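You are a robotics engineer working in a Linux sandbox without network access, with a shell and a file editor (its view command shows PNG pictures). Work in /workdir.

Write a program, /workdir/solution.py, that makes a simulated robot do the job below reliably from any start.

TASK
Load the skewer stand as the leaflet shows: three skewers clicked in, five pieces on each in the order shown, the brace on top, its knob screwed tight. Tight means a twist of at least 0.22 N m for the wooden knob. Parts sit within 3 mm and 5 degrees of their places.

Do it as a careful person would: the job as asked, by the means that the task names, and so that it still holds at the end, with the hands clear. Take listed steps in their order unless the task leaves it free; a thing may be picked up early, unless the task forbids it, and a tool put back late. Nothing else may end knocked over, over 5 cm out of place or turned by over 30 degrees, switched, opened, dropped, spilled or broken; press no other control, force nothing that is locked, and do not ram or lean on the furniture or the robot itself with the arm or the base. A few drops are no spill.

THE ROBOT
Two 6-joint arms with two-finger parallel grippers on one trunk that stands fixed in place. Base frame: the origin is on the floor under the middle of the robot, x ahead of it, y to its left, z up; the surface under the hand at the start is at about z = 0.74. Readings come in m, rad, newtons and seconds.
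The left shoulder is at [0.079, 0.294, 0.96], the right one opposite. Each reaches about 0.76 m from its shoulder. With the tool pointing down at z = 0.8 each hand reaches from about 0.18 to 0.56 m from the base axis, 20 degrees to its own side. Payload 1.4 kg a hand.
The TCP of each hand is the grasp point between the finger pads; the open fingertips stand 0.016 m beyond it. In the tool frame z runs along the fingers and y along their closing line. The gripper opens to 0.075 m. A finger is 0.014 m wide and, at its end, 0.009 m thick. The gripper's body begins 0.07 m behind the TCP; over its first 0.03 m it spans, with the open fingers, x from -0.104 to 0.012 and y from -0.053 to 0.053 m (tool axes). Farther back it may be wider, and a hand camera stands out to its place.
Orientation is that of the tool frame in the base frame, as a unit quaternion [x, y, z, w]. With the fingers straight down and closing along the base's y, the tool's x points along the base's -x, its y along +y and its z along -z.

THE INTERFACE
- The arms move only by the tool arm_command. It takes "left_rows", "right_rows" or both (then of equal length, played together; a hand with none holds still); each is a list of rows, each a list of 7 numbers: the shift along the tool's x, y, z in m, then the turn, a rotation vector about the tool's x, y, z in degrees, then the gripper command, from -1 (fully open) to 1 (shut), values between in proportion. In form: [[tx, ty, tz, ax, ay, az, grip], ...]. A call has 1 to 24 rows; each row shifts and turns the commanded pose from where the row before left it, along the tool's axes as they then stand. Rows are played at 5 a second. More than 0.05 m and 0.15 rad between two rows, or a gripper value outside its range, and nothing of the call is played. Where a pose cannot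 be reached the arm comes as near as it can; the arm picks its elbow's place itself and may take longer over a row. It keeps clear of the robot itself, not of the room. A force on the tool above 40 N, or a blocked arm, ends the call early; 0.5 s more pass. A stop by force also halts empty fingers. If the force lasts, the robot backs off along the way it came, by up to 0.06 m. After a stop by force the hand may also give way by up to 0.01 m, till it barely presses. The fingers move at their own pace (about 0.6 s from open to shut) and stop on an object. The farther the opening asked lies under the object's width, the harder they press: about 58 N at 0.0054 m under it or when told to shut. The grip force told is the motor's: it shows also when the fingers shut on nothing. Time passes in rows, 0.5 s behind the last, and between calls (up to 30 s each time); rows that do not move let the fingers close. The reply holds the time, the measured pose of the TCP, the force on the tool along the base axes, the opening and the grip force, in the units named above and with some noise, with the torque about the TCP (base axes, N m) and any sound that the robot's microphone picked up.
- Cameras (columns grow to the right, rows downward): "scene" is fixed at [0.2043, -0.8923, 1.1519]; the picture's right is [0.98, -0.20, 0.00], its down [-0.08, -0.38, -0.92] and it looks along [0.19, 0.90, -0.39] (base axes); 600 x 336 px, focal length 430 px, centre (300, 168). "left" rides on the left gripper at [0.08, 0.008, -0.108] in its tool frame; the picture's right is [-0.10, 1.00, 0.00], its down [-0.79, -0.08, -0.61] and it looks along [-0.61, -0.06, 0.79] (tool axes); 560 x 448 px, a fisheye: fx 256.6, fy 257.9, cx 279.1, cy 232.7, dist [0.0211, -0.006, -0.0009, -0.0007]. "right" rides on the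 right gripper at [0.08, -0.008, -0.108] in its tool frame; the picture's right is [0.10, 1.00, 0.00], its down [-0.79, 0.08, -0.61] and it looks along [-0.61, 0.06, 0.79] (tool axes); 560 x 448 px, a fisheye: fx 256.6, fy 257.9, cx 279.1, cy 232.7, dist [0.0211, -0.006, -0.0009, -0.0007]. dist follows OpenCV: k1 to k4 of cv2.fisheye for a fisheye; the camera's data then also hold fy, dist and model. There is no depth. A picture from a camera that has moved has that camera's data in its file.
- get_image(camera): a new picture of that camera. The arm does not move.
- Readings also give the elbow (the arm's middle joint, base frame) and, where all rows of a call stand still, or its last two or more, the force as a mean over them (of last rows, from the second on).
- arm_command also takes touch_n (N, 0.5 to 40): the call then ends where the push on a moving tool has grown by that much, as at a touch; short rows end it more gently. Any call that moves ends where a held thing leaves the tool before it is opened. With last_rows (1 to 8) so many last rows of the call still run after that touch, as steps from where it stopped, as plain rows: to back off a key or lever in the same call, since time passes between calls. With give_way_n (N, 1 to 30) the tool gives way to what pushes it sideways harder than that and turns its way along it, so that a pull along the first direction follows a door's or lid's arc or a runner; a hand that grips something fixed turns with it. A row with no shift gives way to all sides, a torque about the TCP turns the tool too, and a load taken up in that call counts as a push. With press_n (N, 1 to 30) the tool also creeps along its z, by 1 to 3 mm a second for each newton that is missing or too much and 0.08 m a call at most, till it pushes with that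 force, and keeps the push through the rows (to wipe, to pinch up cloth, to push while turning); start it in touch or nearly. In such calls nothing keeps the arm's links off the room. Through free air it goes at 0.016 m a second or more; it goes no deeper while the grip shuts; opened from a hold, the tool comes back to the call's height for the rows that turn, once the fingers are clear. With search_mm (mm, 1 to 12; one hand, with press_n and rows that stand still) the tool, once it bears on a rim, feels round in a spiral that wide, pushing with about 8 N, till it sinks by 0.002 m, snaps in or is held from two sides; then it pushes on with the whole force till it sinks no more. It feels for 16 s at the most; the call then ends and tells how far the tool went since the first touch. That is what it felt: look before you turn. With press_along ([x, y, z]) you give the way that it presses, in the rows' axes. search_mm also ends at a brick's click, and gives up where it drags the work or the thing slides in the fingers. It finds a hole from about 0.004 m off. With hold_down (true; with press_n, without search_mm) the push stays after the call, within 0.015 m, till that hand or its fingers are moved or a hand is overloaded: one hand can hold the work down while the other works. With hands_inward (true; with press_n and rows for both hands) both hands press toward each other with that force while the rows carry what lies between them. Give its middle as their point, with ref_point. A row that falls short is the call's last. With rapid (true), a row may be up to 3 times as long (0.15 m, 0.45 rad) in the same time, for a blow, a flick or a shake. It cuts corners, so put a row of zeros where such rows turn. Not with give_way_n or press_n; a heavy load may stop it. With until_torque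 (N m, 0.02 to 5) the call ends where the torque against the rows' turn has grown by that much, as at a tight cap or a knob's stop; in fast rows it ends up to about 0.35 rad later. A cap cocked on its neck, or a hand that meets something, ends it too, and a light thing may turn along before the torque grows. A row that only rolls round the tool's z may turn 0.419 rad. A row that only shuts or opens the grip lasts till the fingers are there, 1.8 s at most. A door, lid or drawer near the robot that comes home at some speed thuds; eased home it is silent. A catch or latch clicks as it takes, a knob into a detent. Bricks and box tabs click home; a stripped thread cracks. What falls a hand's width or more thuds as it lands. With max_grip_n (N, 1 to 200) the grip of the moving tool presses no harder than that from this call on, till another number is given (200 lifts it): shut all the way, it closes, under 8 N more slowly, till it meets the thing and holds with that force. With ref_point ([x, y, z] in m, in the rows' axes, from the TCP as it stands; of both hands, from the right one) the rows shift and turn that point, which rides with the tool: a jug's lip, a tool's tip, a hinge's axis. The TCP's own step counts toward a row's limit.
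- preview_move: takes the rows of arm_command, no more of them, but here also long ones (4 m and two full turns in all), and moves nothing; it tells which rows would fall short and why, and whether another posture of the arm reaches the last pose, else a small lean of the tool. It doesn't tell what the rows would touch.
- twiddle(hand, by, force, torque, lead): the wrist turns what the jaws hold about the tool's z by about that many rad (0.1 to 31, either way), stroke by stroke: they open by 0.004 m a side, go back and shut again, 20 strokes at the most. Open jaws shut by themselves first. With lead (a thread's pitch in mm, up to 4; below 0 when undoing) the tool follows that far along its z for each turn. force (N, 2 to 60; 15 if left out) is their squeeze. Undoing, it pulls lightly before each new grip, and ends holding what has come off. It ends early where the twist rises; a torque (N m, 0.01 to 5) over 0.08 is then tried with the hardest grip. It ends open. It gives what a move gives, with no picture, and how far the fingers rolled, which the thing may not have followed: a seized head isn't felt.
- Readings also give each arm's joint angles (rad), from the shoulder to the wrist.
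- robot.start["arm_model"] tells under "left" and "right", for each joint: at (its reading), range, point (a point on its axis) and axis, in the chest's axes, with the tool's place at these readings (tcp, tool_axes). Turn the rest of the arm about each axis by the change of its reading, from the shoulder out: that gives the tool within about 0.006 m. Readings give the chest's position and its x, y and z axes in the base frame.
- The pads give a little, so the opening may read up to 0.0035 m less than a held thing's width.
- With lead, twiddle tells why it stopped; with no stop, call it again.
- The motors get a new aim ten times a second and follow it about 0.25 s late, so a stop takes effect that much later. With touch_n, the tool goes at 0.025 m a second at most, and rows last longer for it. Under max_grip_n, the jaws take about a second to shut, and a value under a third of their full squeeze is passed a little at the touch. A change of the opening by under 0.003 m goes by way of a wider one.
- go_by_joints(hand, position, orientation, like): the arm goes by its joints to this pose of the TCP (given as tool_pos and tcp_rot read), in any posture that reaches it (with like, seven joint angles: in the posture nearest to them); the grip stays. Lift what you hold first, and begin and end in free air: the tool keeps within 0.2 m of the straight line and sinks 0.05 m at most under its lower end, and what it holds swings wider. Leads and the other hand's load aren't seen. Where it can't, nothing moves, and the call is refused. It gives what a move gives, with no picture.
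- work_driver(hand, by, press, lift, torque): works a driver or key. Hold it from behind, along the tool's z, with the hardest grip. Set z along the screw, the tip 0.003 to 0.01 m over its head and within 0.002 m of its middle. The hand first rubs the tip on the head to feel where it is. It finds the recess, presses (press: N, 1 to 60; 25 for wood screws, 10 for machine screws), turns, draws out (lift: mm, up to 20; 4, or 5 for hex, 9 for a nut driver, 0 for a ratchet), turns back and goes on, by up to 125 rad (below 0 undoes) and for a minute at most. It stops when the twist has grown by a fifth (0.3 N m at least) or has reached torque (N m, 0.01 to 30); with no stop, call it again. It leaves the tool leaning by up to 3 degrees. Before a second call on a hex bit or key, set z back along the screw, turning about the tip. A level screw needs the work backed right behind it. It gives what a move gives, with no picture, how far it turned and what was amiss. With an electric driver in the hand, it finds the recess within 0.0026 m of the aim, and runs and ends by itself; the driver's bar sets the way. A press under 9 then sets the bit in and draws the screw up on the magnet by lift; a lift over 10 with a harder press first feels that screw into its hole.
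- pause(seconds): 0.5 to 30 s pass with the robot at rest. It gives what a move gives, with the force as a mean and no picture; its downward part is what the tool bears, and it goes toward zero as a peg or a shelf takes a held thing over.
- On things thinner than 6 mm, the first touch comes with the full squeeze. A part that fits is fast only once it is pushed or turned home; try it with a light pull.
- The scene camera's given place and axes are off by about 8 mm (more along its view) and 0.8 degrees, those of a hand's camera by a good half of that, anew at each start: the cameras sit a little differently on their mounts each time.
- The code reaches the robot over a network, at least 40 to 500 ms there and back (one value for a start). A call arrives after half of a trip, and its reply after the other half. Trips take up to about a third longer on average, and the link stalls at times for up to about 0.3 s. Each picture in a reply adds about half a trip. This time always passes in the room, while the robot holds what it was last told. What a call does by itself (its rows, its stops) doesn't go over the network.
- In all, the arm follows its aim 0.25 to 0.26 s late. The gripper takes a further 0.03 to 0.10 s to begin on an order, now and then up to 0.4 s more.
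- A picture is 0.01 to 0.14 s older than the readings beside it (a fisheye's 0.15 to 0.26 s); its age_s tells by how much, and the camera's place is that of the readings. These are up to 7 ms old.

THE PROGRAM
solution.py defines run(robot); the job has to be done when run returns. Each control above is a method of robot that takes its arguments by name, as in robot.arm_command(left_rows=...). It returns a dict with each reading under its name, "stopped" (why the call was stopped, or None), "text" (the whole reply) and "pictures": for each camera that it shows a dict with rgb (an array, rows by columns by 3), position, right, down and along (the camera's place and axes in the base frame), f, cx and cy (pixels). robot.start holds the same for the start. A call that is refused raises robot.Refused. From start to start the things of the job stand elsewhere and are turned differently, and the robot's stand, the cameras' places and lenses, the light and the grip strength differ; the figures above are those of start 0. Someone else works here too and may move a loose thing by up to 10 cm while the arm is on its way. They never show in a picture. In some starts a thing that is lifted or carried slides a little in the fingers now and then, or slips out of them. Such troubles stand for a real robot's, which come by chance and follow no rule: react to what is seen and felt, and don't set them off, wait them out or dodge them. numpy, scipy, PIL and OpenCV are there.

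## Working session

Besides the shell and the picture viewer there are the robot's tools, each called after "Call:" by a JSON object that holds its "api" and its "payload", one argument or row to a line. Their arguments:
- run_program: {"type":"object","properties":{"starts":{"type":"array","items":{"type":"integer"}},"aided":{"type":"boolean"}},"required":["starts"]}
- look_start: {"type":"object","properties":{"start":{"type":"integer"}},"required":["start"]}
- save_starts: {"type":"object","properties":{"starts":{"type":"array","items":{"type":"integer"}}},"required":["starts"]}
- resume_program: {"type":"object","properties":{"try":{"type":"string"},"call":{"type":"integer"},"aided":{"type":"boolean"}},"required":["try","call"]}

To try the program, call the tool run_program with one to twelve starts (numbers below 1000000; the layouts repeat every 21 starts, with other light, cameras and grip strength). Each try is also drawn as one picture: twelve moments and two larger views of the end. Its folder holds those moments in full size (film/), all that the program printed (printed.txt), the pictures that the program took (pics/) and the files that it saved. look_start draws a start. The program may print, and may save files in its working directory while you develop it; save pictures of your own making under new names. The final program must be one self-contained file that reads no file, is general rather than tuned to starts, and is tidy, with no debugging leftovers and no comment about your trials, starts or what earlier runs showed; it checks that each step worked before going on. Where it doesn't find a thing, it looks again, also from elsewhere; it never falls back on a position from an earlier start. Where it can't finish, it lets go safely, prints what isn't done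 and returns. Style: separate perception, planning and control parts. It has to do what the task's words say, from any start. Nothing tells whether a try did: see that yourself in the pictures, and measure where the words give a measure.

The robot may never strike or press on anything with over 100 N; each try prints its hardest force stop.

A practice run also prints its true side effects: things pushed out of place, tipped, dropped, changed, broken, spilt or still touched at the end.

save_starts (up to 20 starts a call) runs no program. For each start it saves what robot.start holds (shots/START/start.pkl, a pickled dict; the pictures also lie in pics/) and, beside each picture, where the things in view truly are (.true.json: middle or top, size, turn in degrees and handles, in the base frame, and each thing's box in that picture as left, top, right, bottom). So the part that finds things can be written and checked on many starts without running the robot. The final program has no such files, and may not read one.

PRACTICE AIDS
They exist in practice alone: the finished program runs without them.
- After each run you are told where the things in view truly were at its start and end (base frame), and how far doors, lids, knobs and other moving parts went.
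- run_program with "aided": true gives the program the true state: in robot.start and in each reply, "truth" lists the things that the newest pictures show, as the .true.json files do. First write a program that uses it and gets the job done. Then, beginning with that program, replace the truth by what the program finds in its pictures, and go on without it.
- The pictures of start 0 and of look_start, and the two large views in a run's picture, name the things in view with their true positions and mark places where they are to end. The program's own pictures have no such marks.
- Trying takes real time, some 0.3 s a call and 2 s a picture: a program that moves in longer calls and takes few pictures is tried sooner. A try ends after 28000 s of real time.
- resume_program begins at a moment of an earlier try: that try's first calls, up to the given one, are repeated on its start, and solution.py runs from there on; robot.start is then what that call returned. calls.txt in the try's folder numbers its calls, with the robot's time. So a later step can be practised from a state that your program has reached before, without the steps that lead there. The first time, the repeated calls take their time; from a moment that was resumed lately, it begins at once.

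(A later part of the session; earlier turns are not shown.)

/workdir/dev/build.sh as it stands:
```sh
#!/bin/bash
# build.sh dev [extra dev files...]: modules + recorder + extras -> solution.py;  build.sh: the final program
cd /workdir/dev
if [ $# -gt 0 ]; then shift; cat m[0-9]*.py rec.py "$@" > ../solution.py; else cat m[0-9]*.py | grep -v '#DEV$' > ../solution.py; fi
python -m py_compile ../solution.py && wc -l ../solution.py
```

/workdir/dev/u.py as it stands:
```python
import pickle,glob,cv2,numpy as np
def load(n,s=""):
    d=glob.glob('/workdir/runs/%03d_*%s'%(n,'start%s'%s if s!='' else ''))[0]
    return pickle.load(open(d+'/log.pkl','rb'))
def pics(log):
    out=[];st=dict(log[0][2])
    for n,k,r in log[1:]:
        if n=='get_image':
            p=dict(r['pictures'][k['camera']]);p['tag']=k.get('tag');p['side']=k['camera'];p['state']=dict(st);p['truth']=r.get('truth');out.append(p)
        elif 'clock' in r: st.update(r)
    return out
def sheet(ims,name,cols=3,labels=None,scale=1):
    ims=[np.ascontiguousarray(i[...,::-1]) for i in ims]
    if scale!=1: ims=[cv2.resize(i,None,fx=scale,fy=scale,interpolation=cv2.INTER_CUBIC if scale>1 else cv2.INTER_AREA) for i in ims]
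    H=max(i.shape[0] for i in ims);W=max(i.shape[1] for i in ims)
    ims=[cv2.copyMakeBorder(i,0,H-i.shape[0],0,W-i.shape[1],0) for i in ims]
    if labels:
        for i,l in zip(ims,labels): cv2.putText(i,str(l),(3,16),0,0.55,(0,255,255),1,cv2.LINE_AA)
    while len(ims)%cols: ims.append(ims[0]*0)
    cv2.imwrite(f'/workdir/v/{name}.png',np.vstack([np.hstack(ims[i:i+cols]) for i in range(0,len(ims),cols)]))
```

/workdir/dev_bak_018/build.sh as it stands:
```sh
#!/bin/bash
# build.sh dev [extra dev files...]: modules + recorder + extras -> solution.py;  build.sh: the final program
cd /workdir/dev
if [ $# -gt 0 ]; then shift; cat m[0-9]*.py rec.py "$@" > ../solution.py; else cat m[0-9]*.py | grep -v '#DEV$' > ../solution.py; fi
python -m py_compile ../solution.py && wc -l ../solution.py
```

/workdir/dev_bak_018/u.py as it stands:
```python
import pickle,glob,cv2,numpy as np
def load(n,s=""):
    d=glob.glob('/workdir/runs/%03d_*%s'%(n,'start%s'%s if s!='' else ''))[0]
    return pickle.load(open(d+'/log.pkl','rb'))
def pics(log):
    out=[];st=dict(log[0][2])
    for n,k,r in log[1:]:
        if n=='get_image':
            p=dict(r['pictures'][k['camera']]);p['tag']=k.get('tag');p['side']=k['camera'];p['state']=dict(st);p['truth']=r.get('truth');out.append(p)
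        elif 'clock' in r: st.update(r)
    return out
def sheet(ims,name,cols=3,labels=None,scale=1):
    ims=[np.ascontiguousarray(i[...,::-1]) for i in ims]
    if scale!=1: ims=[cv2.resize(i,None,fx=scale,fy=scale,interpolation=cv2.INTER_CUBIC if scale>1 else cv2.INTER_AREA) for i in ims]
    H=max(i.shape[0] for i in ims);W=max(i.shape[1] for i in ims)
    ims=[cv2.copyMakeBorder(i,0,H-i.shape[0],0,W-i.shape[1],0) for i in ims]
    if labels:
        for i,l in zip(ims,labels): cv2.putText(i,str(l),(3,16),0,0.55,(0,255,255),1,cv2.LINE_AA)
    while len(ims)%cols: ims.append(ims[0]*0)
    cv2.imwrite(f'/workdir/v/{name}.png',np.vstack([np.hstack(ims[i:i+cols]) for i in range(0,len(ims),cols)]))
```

Call:
{"api": "resume_program", "payload": {
  "try": "018_start7",
  "call": 24,
  "aided": true
}}

```text
start 7: the program ran to its end; ended at 119 s after 61 calls; force stops 0; side effects: none; picture: runs/019_start7/film.png
truly, at the start (base frame, m): skewer stand middle [0.421, -0.121, 0.831], turned -90.0 degrees; three-armed brace middle [0.418, -0.525, 0.751], turned -10.0 degrees; red onion piece middle [0.247, 0.058, 0.749], turned 78.0 degrees; red onion piece middle [0.566, 0.167, 0.759], turned -105.0 degrees; red onion piece middle [0.535, 0.289, 0.749], turned -139.0 degrees; pork cube middle [0.473, 0.102, 0.763], turned -150.0 degrees; pork cube middle [0.573, 0.072, 0.763], turned -86.0 degrees; pork cube middle [0.504, 0.226, 0.763], turned -179.0 degrees; pickle chunk middle [0.516, 0.03, 0.754], turned 50.0 degrees; pickle chunk middle [0.245, 0.288, 0.749], turned 129.0 degrees; pickle chunk middle [0.344, 0.276, 0.749], turned 39.0 degrees; smoked sausage chunk middle [0.563, -0.159, 0.751], turned 86.0 degrees; smoked sausage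 chunk middle [0.301, 0.186, 0.761], turned 87.0 degrees; smoked sausage chunk middle [0.656, 0.13, 0.751], turned 11.0 degrees; pineapple chunk middle [0.451, 0.304, 0.75], turned -44.0 degrees; pineapple chunk middle [0.577, 0.003, 0.75], turned 44.0 degrees
truly, at the end (base frame, m): skewer stand middle [0.421, -0.121, 0.831], turned -90.0 degrees; three-armed brace middle [0.418, -0.525, 0.751], turned -10.0 degrees; red onion piece middle [0.247, 0.058, 0.749], turned 78.0 degrees; red onion piece middle [0.566, 0.167, 0.759], turned -105.0 degrees; red onion piece middle [0.535, 0.289, 0.749], turned -139.0 degrees; pork cube middle [0.473, 0.102, 0.763], turned -150.0 degrees; pork cube middle [0.573, 0.072, 0.763], turned -86.0 degrees; pork cube middle [0.504, 0.226, 0.763], turned -179.0 degrees; pickle chunk middle [0.516, 0.03, 0.754], turned 50.0 degrees; pickle chunk middle [0.245, 0.288, 0.749], turned 129.0 degrees; pickle chunk middle [0.344, 0.276, 0.749], turned 39.0 degrees; smoked sausage chunk middle [0.563, -0.16, 0.751], turned 85.0 degrees; smoked sausage chunk middle [0.301, 0.186, 0.761], turned 87.0 degrees; smoked sausage chunk middle [0.656, 0.13, 0.751], turned 11.0 degrees; pineapple chunk middle [0.451, 0.304, 0.75], turned -44.0 degrees; pineapple chunk middle [0.577, 0.003, 0.75], turned 44.0 degrees
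    examine [ 0.93  0.16 -0.4 ] tilt 1 agree 0.85
    at [-2.15 -0.78  0.86] [-0.27  0.95  0.02] agree 0.90 err [ 2.73 -1.15  0.92]
    gap 4.6 held [ 5.52  0.84 -2.59]
    examine [-0.93 -2.27 -0.59] tilt 0 agree 0.54
    at [-0.21  0.69  1.76] [-0.27  0.16  0.18] agree 0.76 err [-0.26 -0.76 -0.89]
    gap 4.8 held [-0.39  0.54 -0.81]
    examine [-2.59 -1.81  0.23] tilt 0 agree 0.43
    at [0.89 1.33 1.04] [-0.13  0.11  0.1 ] agree 0.64 err [ 0.93 -1.4   0.42]
    gap 5.1 held [ 2.07  0.72 -0.48]
    > 57 heard: thud
    follow stand [-0.9  -0.27  0.  ] [0.67, 0.56, 0.57, 0.59, 0.67, 0.67, 0.67, 0.58, 0.56, 0.56, 0.56]
    new onion [581.92 168.72 757.94] tilt 0 score 1.06
    new onion [263.14  59.22 749.42] tilt 0 score 0.95
    new sausage [317.32 186.86 762.48] tilt 0 score 0.90
    new pickle [532.14  32.22 753.36] tilt 18 score 0.90
    new sausage [ 579.16 -158.28  752.36] tilt 0 score 0.87
    new pork [490.36 103.39 761.65] tilt 0 score 0.98
    new pineapple [593.47   4.75 749.24] tilt 0 score 1.08
    new onion [550.83 291.51 748.29] tilt 0 score 0.97
    new pork [520.33 227.74 762.76] tilt 0 score 1.00
    new pineapple [466.56 305.45 749.77] tilt 0 score 0.96
    new pineapple [654.42 202.53 748.73] tilt 0 score 1.01
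    new pickle [358.28 276.44 750.21] tilt 0 score 0.91
    new sausage [672.44 131.81 751.09] tilt 0 score 0.72
    new pork [588.95  74.17 762.79] tilt 0 score 0.98
    new pickle [260.87 289.45 749.42] tilt 0 score 0.88
    new knob [ 456.36 -269.95  767.41] tilt 0 score 0.82
search 85 12 {'skewer': 0, 'onion': 3, 'pork': 3, 'pickle': 3, 'sausage': 3, 'pineapple': 3, 'brace': 1, 'knob': 1}
```

```bash
cd /workdir/dev; python - <<'EOF'
from u import *
P=pics(load(19,7));I=[i for i,p in enumerate(P) if p['tag'] in('dropped','search')]
print(I)
sheet([P[i]['rgb'][:345] for i in I[:3]+I[7:]][:9],'a',3,None,1)
EOF
```

```text
[14, 17, 20, 21, 22, 23, 24, 25, 26, 27, 28, 29, 30, 31, 32]
```

View /workdir/v/a.png

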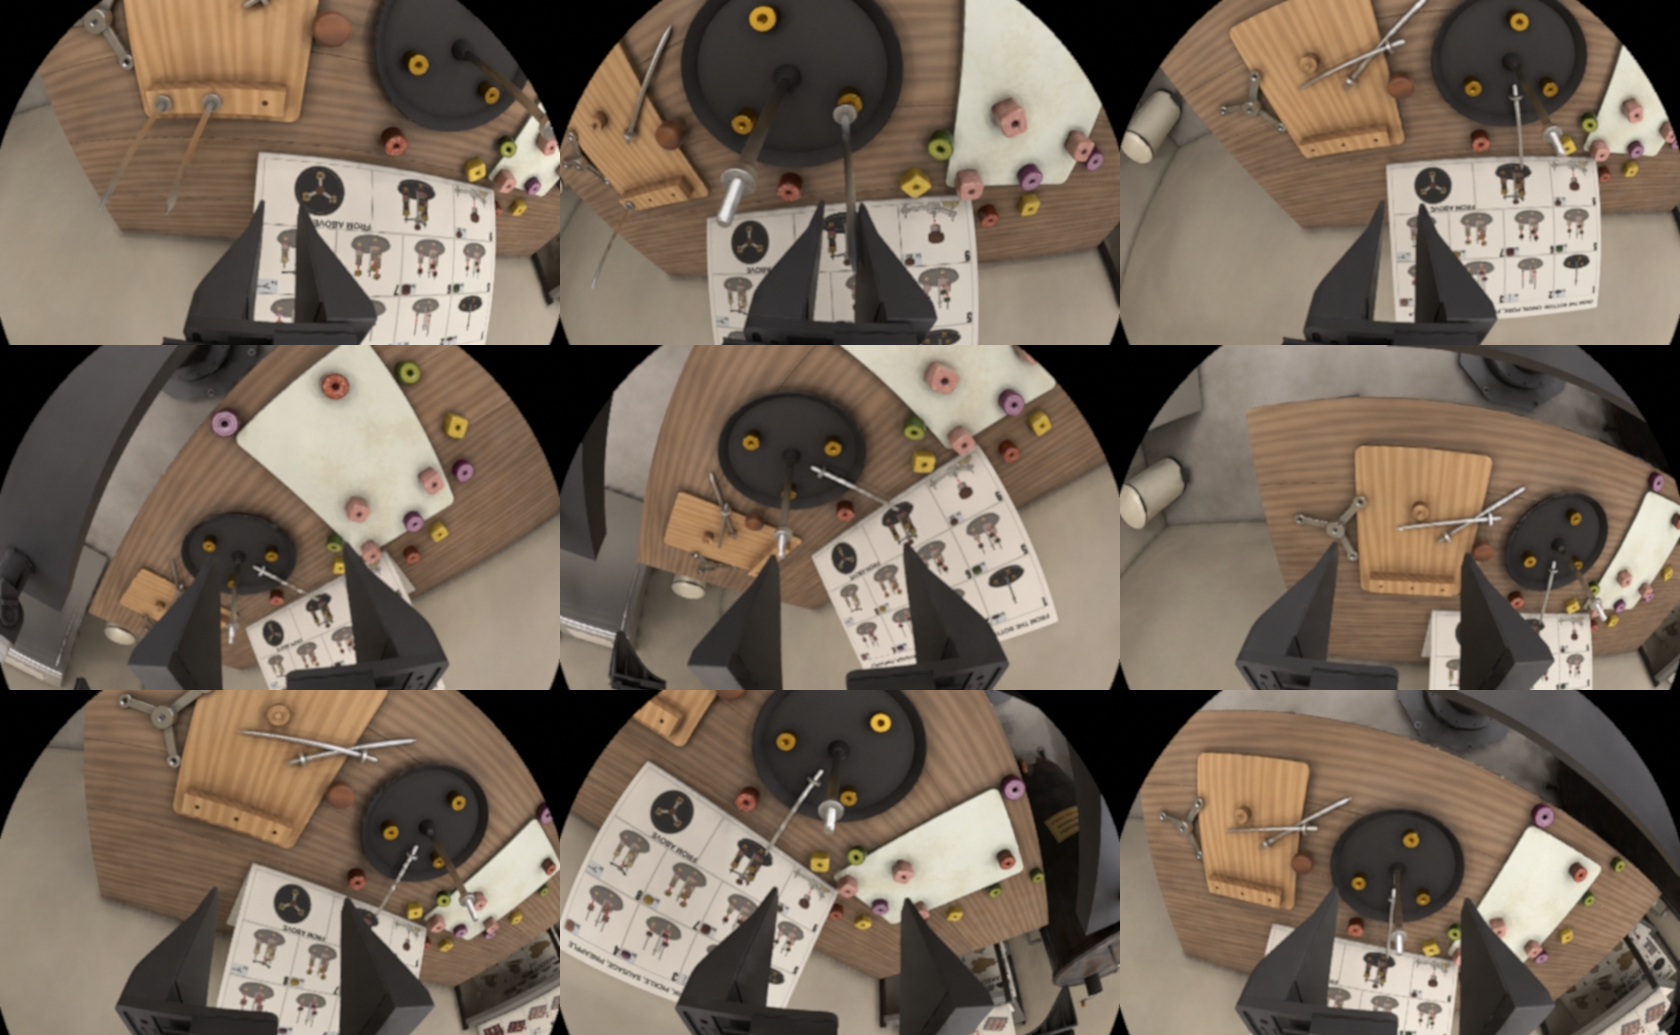

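```bash
cd /workdir/dev; ./build.sh dev
```

```text
2143 ../solution.py
```

Call:
{"api": "run_program", "payload": {
  "starts": [44,53,56],
  "aided": true
}}

```text
start 44: the program ran to its end; ended at 1114 s after 576 calls; force stops 0; side effects: none; picture: runs/020_start44/film.png
truly, at the start (base frame, m): skewer stand middle [0.465, -0.07, 0.831], turned -90.0 degrees; three-armed brace middle [0.414, -0.33, 0.773], turned -90.0 degrees; red onion piece middle [0.539, 0.168, 0.759], turned 172.0 degrees; red onion piece middle [0.675, 0.209, 0.749], turned -91.0 degrees; red onion piece middle [0.354, 0.199, 0.759], turned -78.0 degrees; pork cube middle [0.496, 0.32, 0.759], turned -80.0 degrees; pork cube middle [0.629, -0.029, 0.753], turned -73.0 degrees; pork cube middle [0.302, 0.321, 0.753], turned -137.0 degrees; pickle chunk middle [0.514, 0.365, 0.749], turned -169.0 degrees; pickle chunk middle [0.627, 0.084, 0.755], turned 114.0 degrees; pickle chunk middle [0.444, 0.234, 0.759], turned 174.0 degrees; smoked sausage chunk middle [0.563, 0.075, 0.751], turned 170.0 degrees; smoked sausage chunk middle [0.653, 0.347, 0.751], turned -121.0 degrees; smoked sausage chunk middle [0.515, 0.222, 0.761], turned -173.0 degrees; pineapple chunk middle [0.296, 0.266, 0.75], turned -153.0 degrees; pineapple chunk middle [0.325, 0.029, 0.75], turned -27.0 degrees
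truly, at the end (base frame, m): skewer stand middle [0.465, -0.07, 0.831], turned -90.0 degrees; three-armed brace middle [0.449, -0.071, 0.902], turned -90.0 degrees; red onion piece middle [0.401, -0.07, 0.779], turned 170.0 degrees; red onion piece middle [0.496, -0.015, 0.779], turned -162.0 degrees; red onion piece middle [0.497, -0.126, 0.779], turned -118.0 degrees; pork cube middle [0.497, -0.014, 0.802], turned 149.0 degrees; pork cube middle [0.498, -0.125, 0.802], turned -101.0 degrees; pork cube middle [0.401, -0.069, 0.802], turned -119.0 degrees; pickle chunk middle [0.402, -0.07, 0.825], turned 163.0 degrees; pickle chunk middle [0.496, -0.015, 0.825], turned 129.0 degrees; pickle chunk middle [0.498, -0.125, 0.825], turned 147.0 degrees; smoked sausage chunk middle [0.4, -0.069, 0.846], turned -174.0 degrees; smoked sausage chunk middle [0.496, -0.125, 0.846], turned 178.0 degrees; smoked sausage chunk middle [0.498, -0.015, 0.846], turned 158.0 degrees; pineapple chunk middle [0.402, -0.07, 0.867], turned -135.0 degrees; pineapple chunk middle [0.496, -0.126, 0.867], turned -75.0 degrees
 far: 1
    > 528 stops so far: 1
    > 529 stops so far: 1
    > 530 stops so far: 1
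    stroke [467.34 -77.91 203.21] F [-0.3  0.3 -1.3] M [-0.33  0.27  0.05]
    > 531 stops so far: 1
    > 532 stops so far: 1
    > 533 stops so far: 1
    > 534 stops so far: 1
    stroke [468.54 -78.54 205.13] F [-1.2 -1.5 -0.1] M [-0.13  0.04  0.02]
    > 535 stops so far: 1
    > 536 stops so far: 1
    > 537 stops so far: 1
    > 538 stops so far: 1
    stroke [467.69 -78.07 203.74] F [-0.9 -0.1 -0.8] M [-0.25  0.11  0.09]
    > 539 stops so far: 1
    > 540 stops so far: 1
    > 541 stops so far: 1
    > 542 stops so far: 1
    stroke [467.67 -78.09 203.33] F [-2.  -1.   0.5] M [ 0.01 -0.01  0.02]
    > 543 stops so far: 1
    > 544 stops so far: 1
    > 545 stops so far: 1
    > 546 stops so far: 1
    stroke [467.86 -77.2  202.58] F [-1.5 -1.9 -0.3] M [ 0.29 -0.27  0.05]
    > 547 stops so far: 1
    > 548 stops so far: 1
    > 549 stops so far: 1
    > 550 stops so far: 1
    stroke [467.98 -77.39 202.99] F [-3.1 -0.8  0. ] M [-0.01 -0.02  0.04]
    > 551 stops so far: 1
    > 552 stops so far: 1
    > 553 stops so far: 1
    > 554 stops so far: 1
    stroke [468.29 -78.52 201.48] F [-1.2 -0.4  0.4] M [-0.12  0.07  0.02]
    > 555 stops so far: 1
    > 556 stops so far: 1
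    > 557 stops so far: 1
    > 558 stops so far: 1
    stroke [467.94 -77.64 200.77] F [-1.4  0.5  0.2] M [-0.2   0.13  0.04]
    > 559 stops so far: 1
    > 560 stops so far: 1
    > 561 stops so far: 1
    > 562 stops so far: 1
    > 562 stopped in row 22 (right hand): the torque grew by the amount asked; the commanded pose is now the measured on
    stroke [468.37 -78.57 201.69] F [ 0.1 -0.5  2.5] M [ 0.26 -0.21 -0.06]
    > 563 stops so far: 1
      twist 0.08 [ 0.22 -0.22  0.02] az 56.0
    > 564 stops so far: 1
      twist 0.21 [ 0.19 -0.24  0.15] az 55.9
    > 565 stops so far: 1
      twist 0.30 [ 0.45 -0.37  0.24] az 55.6
    > 566 stops so far: 1
      twist 0.30 [ 0.39 -0.39  0.24] az 54.9
    > 567 stops so far: 1
      twist 0.27 [ 0.27 -0.25  0.21] az 53.9
    > 568 stops so far: 1
      twist 0.37 [ 0.27 -0.2   0.31] az 53.0
    > 569 stops so far: 1
      twist 0.38 [ 0.38 -0.3   0.32] az 52.2
    > 570 stops so far: 1
      twist 0.39 [ 0.32 -0.25  0.33] az 51.3
    > 571 stops so far: 1
      twist 0.42 [ 0.17 -0.11  0.36] az 50.6
    > 572 stops so far: 1
    > 573 stops so far: 1
    > 574 stops so far: 1
    > 576 stops so far: 1
The stand is loaded and its knob is tight.

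start 53: the program ran to its end; ended at 778 s after 332 calls; force stops 0; side effects: none; picture: runs/020_start53/film.png
truly, at the start (base frame, m): skewer stand middle [0.415, -0.12, 0.831], turned -90.0 degrees; three-armed brace middle [0.355, -0.412, 0.773], turned -86.0 degrees; red onion piece middle [0.327, 0.206, 0.759], turned -94.0 degrees; red onion piece middle [0.34, 0.297, 0.749], turned 28.0 degrees; red onion piece middle [0.487, 0.071, 0.759], turned -157.0 degrees; pork cube middle [0.555, 0.311, 0.753], turned -125.0 degrees; pork cube middle [0.51, 0.215, 0.763], turned -104.0 degrees; pork cube middle [0.557, -0.106, 0.753], turned 75.0 degrees; pickle chunk middle [0.243, 0.277, 0.749], turned -87.0 degrees; pickle chunk middle [0.426, 0.294, 0.749], turned -68.0 degrees; pickle chunk middle [0.558, 0.023, 0.755], turned 1.0 degrees; smoked sausage chunk middle [0.569, 0.155, 0.761], turned -128.0 degrees; smoked sausage chunk middle [0.435, 0.155, 0.761], turned -111.0 degrees; smoked sausage chunk middle [0.642, 0.197, 0.751], turned -21.0 degrees; pineapple chunk middle [0.245, 0.115, 0.75], turned 74.0 degrees; pineapple chunk middle [0.304, 0.085, 0.76], turned -101.0 degrees
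truly, at the end (base frame, m): skewer stand middle [0.415, -0.12, 0.831], turned -90.0 degrees; three-armed brace middle [0.355, -0.412, 0.773], turned -86.0 degrees; red onion piece middle [0.447, -0.175, 0.779], turned -73.0 degrees; red onion piece middle [0.446, -0.064, 0.779], turned -59.0 degrees; red onion piece middle [0.35, -0.119, 0.779], turned -179.0 degrees; pork cube middle [0.352, -0.12, 0.802], turned -122.0 degrees; pork cube middle [0.484, 0.0, 0.755], turned 169.0 degrees; pork cube middle [0.448, -0.175, 0.802], turned 44.0 degrees; pickle chunk middle [0.243, 0.277, 0.749], turned -87.0 degrees; pickle chunk middle [0.426, 0.294, 0.749], turned -68.0 degrees; pickle chunk middle [0.558, 0.023, 0.755], turned 1.0 degrees; smoked sausage chunk middle [0.569, 0.155, 0.761], turned -128.0 degrees; smoked sausage chunk middle [0.395, 0.087, 0.761], turned -130.0 degrees; smoked sausage chunk middle [0.642, 0.197, 0.751], turned -21.0 degrees; pineapple chunk middle [0.245, 0.115, 0.75], turned 74.0 degrees; pineapple chunk middle [0.304, 0.085, 0.76], turned -101.0 degrees
]
[257 611s] pork left [468.6   12.55 754.77] to [434.69 -70.25 836.  ] cost 4.44 tilt 28 hold 64
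    afresh [10.02  4.41  5.92] tilt 147 agree 0.16 against 0.23
    examine [8.11 6.39 1.03] tilt 89 agree 0.23
Setback with the pork: it isn't where it was
Setback with the pork: it isn't to be seen
    follow stand [-0.14  0.06  0.  ] [0.43, 0.32, 0.32, 0.34, 0.38, 0.43, 0.39, 0.33, 0.33, 0.31, 0.33]
    new pineapple [292.74  77.64 765.87] tilt 0 score 0.77
    new sausage [383.73  79.74 764.94] tilt 0 score 0.71
    new sausage [556.14 148.08 761.79] tilt 0 score 0.81
    new pineapple [644.87 124.86 749.77] tilt 0 score 0.77
    new pineapple [235.22 113.34 751.01] tilt 0 score 0.85
    new pickle [233.29 275.64 751.06] tilt 0 score 1.00
    new pickle [416.07 291.49 748.73] tilt 0 score 0.80
    new knob [ 595.52 -395.28  766.84] tilt 0 score 0.77
search 284 12 {'skewer': 0, 'onion': 0, 'pork': 0, 'pickle': 3, 'sausage': 3, 'pineapple': 3, 'brace': 1, 'knob': 1}
Setback with the pork: it isn't to be seen
    follow stand [-0.13 -0.28 -0.  ] [0.53, 0.37, 0.4, 0.39, 0.48, 0.54, 0.48, 0.4, 0.4, 0.39, 0.38]
    new sausage [383.35  82.24 761.98] tilt 0 score 0.80
    new sausage [557.5  148.34 760.36] tilt 0 score 0.80
    new pickle [416.63 288.58 747.54] tilt 0 score 0.87
    new pineapple [293.64  79.18 761.24] tilt 0 score 0.95
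    new pineapple [234.2  110.33 751.32] tilt 0 score 0.77
    new pickle [234.69 275.72 749.78] tilt 0 score 0.93
    new knob [ 595.57 -396.27  766.82] tilt 0 score 0.88
search 306 10 {'skewer': 0, 'onion': 0, 'pork': 0, 'pickle': 3, 'sausage': 3, 'pineapple': 3, 'brace': 1, 'knob': 1}
Setback with the pork: it isn't to be seen
    follow stand [0.04 0.54 0.  ] [0.56, 0.39, 0.38, 0.39, 0.44, 0.55, 0.48, 0.38, 0.38, 0.36, 0.39]
    new sausage [385.26  78.65 761.88] tilt 0 score 0.80
    new pineapple [234.6  109.33 754.32] tilt 0 score 0.81
    new pineapple [293.14  79.04 764.2 ] tilt 0 score 0.92
    new pickle [415.97 286.7  749.9 ] tilt 0 score 0.83
    new sausage [559.87 145.95 760.16] tilt 0 score 0.90
    new pineapple [644.57 124.9  750.69] tilt 0 score 0.77
    new pickle [233.29 273.25 753.09] tilt 11 score 0.93
    new knob [ 598.46 -395.22  765.45] tilt 0 score 0.87
search 332 12 {'skewer': 0, 'onion': 0, 'pork': 0, 'pickle': 3, 'sausage': 3, 'pineapple': 3, 'brace': 1, 'knob': 1}
Giving up: no headway with the pork
Not done: 1 x pork, 3 x pickle, 3 x sausage, 3 x pineapple, 1 x brace, 1 x knob, tightening the knob

start 56: the program ran to its end; ended at 1147 s after 532 calls; force stops 0; side effects: none; picture: runs/020_start56/film.png
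truly, at the start (base frame, m): skewer stand middle [0.427, -0.112, 0.831], turned -90.0 degrees; three-armed brace middle [0.376, -0.421, 0.773], turned -84.0 degrees; red onion piece middle [0.296, 0.292, 0.749], turned 52.0 degrees; red onion piece middle [0.637, 0.266, 0.749], turned -24.0 degrees; red onion piece middle [0.416, 0.298, 0.749], turned 90.0 degrees; pork cube middle [0.431, 0.11, 0.763], turned 3.0 degrees; pork cube middle [0.551, 0.074, 0.763], turned -158.0 degrees; pork cube middle [0.243, 0.024, 0.753], turned 5.0 degrees; pickle chunk middle [0.431, 0.226, 0.759], turned -129.0 degrees; pickle chunk middle [0.501, 0.302, 0.749], turned 96.0 degrees; pickle chunk middle [0.368, 0.233, 0.759], turned 52.0 degrees; smoked sausage chunk middle [0.615, 0.182, 0.751], turned -56.0 degrees; smoked sausage chunk middle [0.644, 0.124, 0.751], turned -99.0 degrees; smoked sausage chunk middle [0.566, -0.03, 0.751], turned 99.0 degrees; pineapple chunk middle [0.478, 0.057, 0.76], turned 92.0 degrees; pineapple chunk middle [0.351, 0.307, 0.75], turned -83.0 degrees
truly, at the end (base frame, m): skewer stand middle [0.427, -0.112, 0.831], turned -90.0 degrees; three-armed brace middle [0.41, -0.112, 0.902], turned -90.0 degrees; red onion piece middle [0.46, -0.167, 0.779], turned 22.0 degrees; red onion piece middle [0.459, -0.055, 0.779], turned -67.0 degrees; red onion piece middle [0.363, -0.112, 0.779], turned 63.0 degrees; pork cube middle [0.459, -0.166, 0.802], turned 47.0 degrees; pork cube middle [0.364, -0.112, 0.802], turned 152.0 degrees; pork cube middle [0.457, -0.057, 0.802], turned -46.0 degrees; pickle chunk middle [0.363, -0.111, 0.825], turned -151.0 degrees; pickle chunk middle [0.458, -0.056, 0.825], turned 41.0 degrees; pickle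 chunk middle [0.46, -0.167, 0.825], turned 28.0 degrees; smoked sausage chunk middle [0.363, -0.112, 0.846], turned -100.0 degrees; smoked sausage chunk middle [0.459, -0.056, 0.846], turned -119.0 degrees; smoked sausage chunk middle [0.459, -0.168, 0.846], turned 52.0 degrees; pineapple chunk middle [0.458, -0.168, 0.867], turned 119.0 degrees; pineapple chunk middle [0.363, -0.112, 0.867], turned -136.0 degrees
8
    set down [ 4.7  -1.53  3.98]
[434 878s] knob right [419.65 157.9  777.  ] to [ 433.3  -112.47  944.  ] cost 0.49 tilt 32 hold 32
    afresh [ 1.12 11.1  -3.57] tilt 79 agree 0.60 against 0.88
    examine [-4.44  4.48  3.73] tilt 0 agree 0.88
    at [ 0.83 -2.16  0.25] [-0.25  0.83  0.48] agree 0.75 err [-0.42  1.16  0.06]
    gap 33.3 held [ 0.64 -1.01 -0.24]
    in hand [-0.97  0.11  3.89] [ 0.43 -1.25 -1.28] agree 0.82
    stand [1.6  3.15 1.74] [ 0.3  -0.34 -0.58] agree 0.56
    miss [ 0.41 -0.38] height 20.0 lean 1.8
      aim [ 1.8  -0.16] twist 0.0 height 9.1
      aim [-3.13  0.66] twist 0.0 height 9.1
      aim [ 0.87 -0.26] twist 0.0 height 9.0
    in hand [-0.94  0.12  3.82] [ 0.26 -0.95 -0.61] agree 0.82
    stand [0.72 3.63 0.86] [ 0.34 -0.17 -0.47] agree 0.60
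    miss [0.59 0.34] height 9.9 lean 0.6
      aim [0.59 0.34] twist 0.0 height 9.9
      aim [-0.46  0.46] twist 0.0 height 10.0
      aim [-0.03 -0.45] twist 0.0 height 11.2
    dipped 1.0 off [ 1.51 -0.33] F [-0.6  0.9 -0.3]
    thread: below mouth 1.0 then 4.9 [-1.1 -2.2 -1.1]
    stand [-1.7   1.97  1.21] [0.25 0.13 0.15] agree 0.61
    shows 0.7745622
    stand [0.42 1.83 1.55] [ 0.47 -0.27 -0.38] agree 0.47
[458] tighten right angle 3.32 tilt 5 [ 432.74 -112.31  945.54]
    stroke [ 432.81 -111.47  208.98] F [0.8 0.9 0.8] M [ 0.01 -0.08  0.05]
    stroke [ 432.29 -112.06  204.1 ] F [1.7 1.  0.8] M [-0.06  0.19  0.02]
    stroke [ 432.4  -112.03  202.95] F [-0.6  1.1 -2.7] M [-0.03  0.19  0.07]
    stroke [ 432.59 -111.2   204.58] F [4.6 1.8 0.3] M [-0.1   0.33  0.04]
    stroke [ 432.27 -110.81  202.93] F [ 0.5  1.3 -1.7] M [-0.02  0.08  0.06]
    stroke [ 432.53 -111.23  202.06] F [ 3.3  1.6 -0.7] M [-0.15  0.34  0.03]
    stroke [ 432.51 -111.6   199.94] F [ 0.8  1.  -0.7] M [ 0.   -0.06  0.01]
    stroke [ 432.24 -111.72  200.16] F [4.2 2.6 0.7] M [-0.24  0.56  0.04]
    stroke [ 431.93 -111.32  200.14] F [-0.1  1.5  0.1] M [-0.08  0.22  0.02]
    stroke [ 432.26 -111.35  199.75] F [ 3.8  2.3 -0.9] M [-0.17  0.38  0.04]
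    > 522 stopped in row 14 (right hand): the torque grew by the amount asked; the commanded pose is now the measured on
    stroke [ 431.84 -110.84  195.88] F [ 1.3 -0.7  0. ] M [-0.15  0.38 -0.12]
      twist 0.16 [-0.1   0.26  0.04] az 28.7
      twist 0.22 [0.03 0.11 0.1 ] az 28.8
      twist 0.31 [0.08 0.   0.19] az 28.7
      twist 0.39 [ 0.08 -0.08  0.27] az 28.5
      twist 0.52 [ 0.17 -0.17  0.4 ] az 28.1
The stand is loaded and its knob is tight.
```

```bash
cd /workdir; ls dev runs | head -100; wc -l dev/m*.py
```

```text
dev:
base.py
build.sh
cache
cam.py
dims.py
e4.py
e5.py
e6.py
e7.py
edge.py
hs.py
kin.py
lib.py
lib0.py
m1_geom.py
m2_kin.py
m3_view.py
m4_things.py
m5_plan.py
m6_arm.py
m7_job.py
off.py
old
pose5.pkl
pose5b.pkl
rec.py
sh.py
t1.py
t10.py
t11.py
t12.py
t13.py
t14.py
t15.py
t16.py
t17.py
t18.py
t19.py
t2.py
t20.py
t21.py
t22.py
t23.py
t24.py
t25.py
t26.py
t27.py
t28.py
t29.py
t3.py
t30.py
t31.py
t32.py
t33.py
t4.py
t5.py
t6.py
t7.py
t8.py
t9.py
u.py
x_drop.py

runs:
002_start20
004_start0
005_start0
006_start0
006_start6
007_start0
007_start2
007_start7
008_start11
008_start14
009_start0
010_start0
011_start0
012_start0
012_start7
013_start0
014_start0
015_start0
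016_start0
017_start0
018_start0
018_start7
019_start7
020_start44
020_start53
020_start56
   141 dev/m1_geom.py
    93 dev/m2_kin.py
   293 dev/m3_view.py
   576 dev/m4_things.py
   357 dev/m5_plan.py
   206 dev/m6_arm.py
   412 dev/m7_job.py
  2078 total
```

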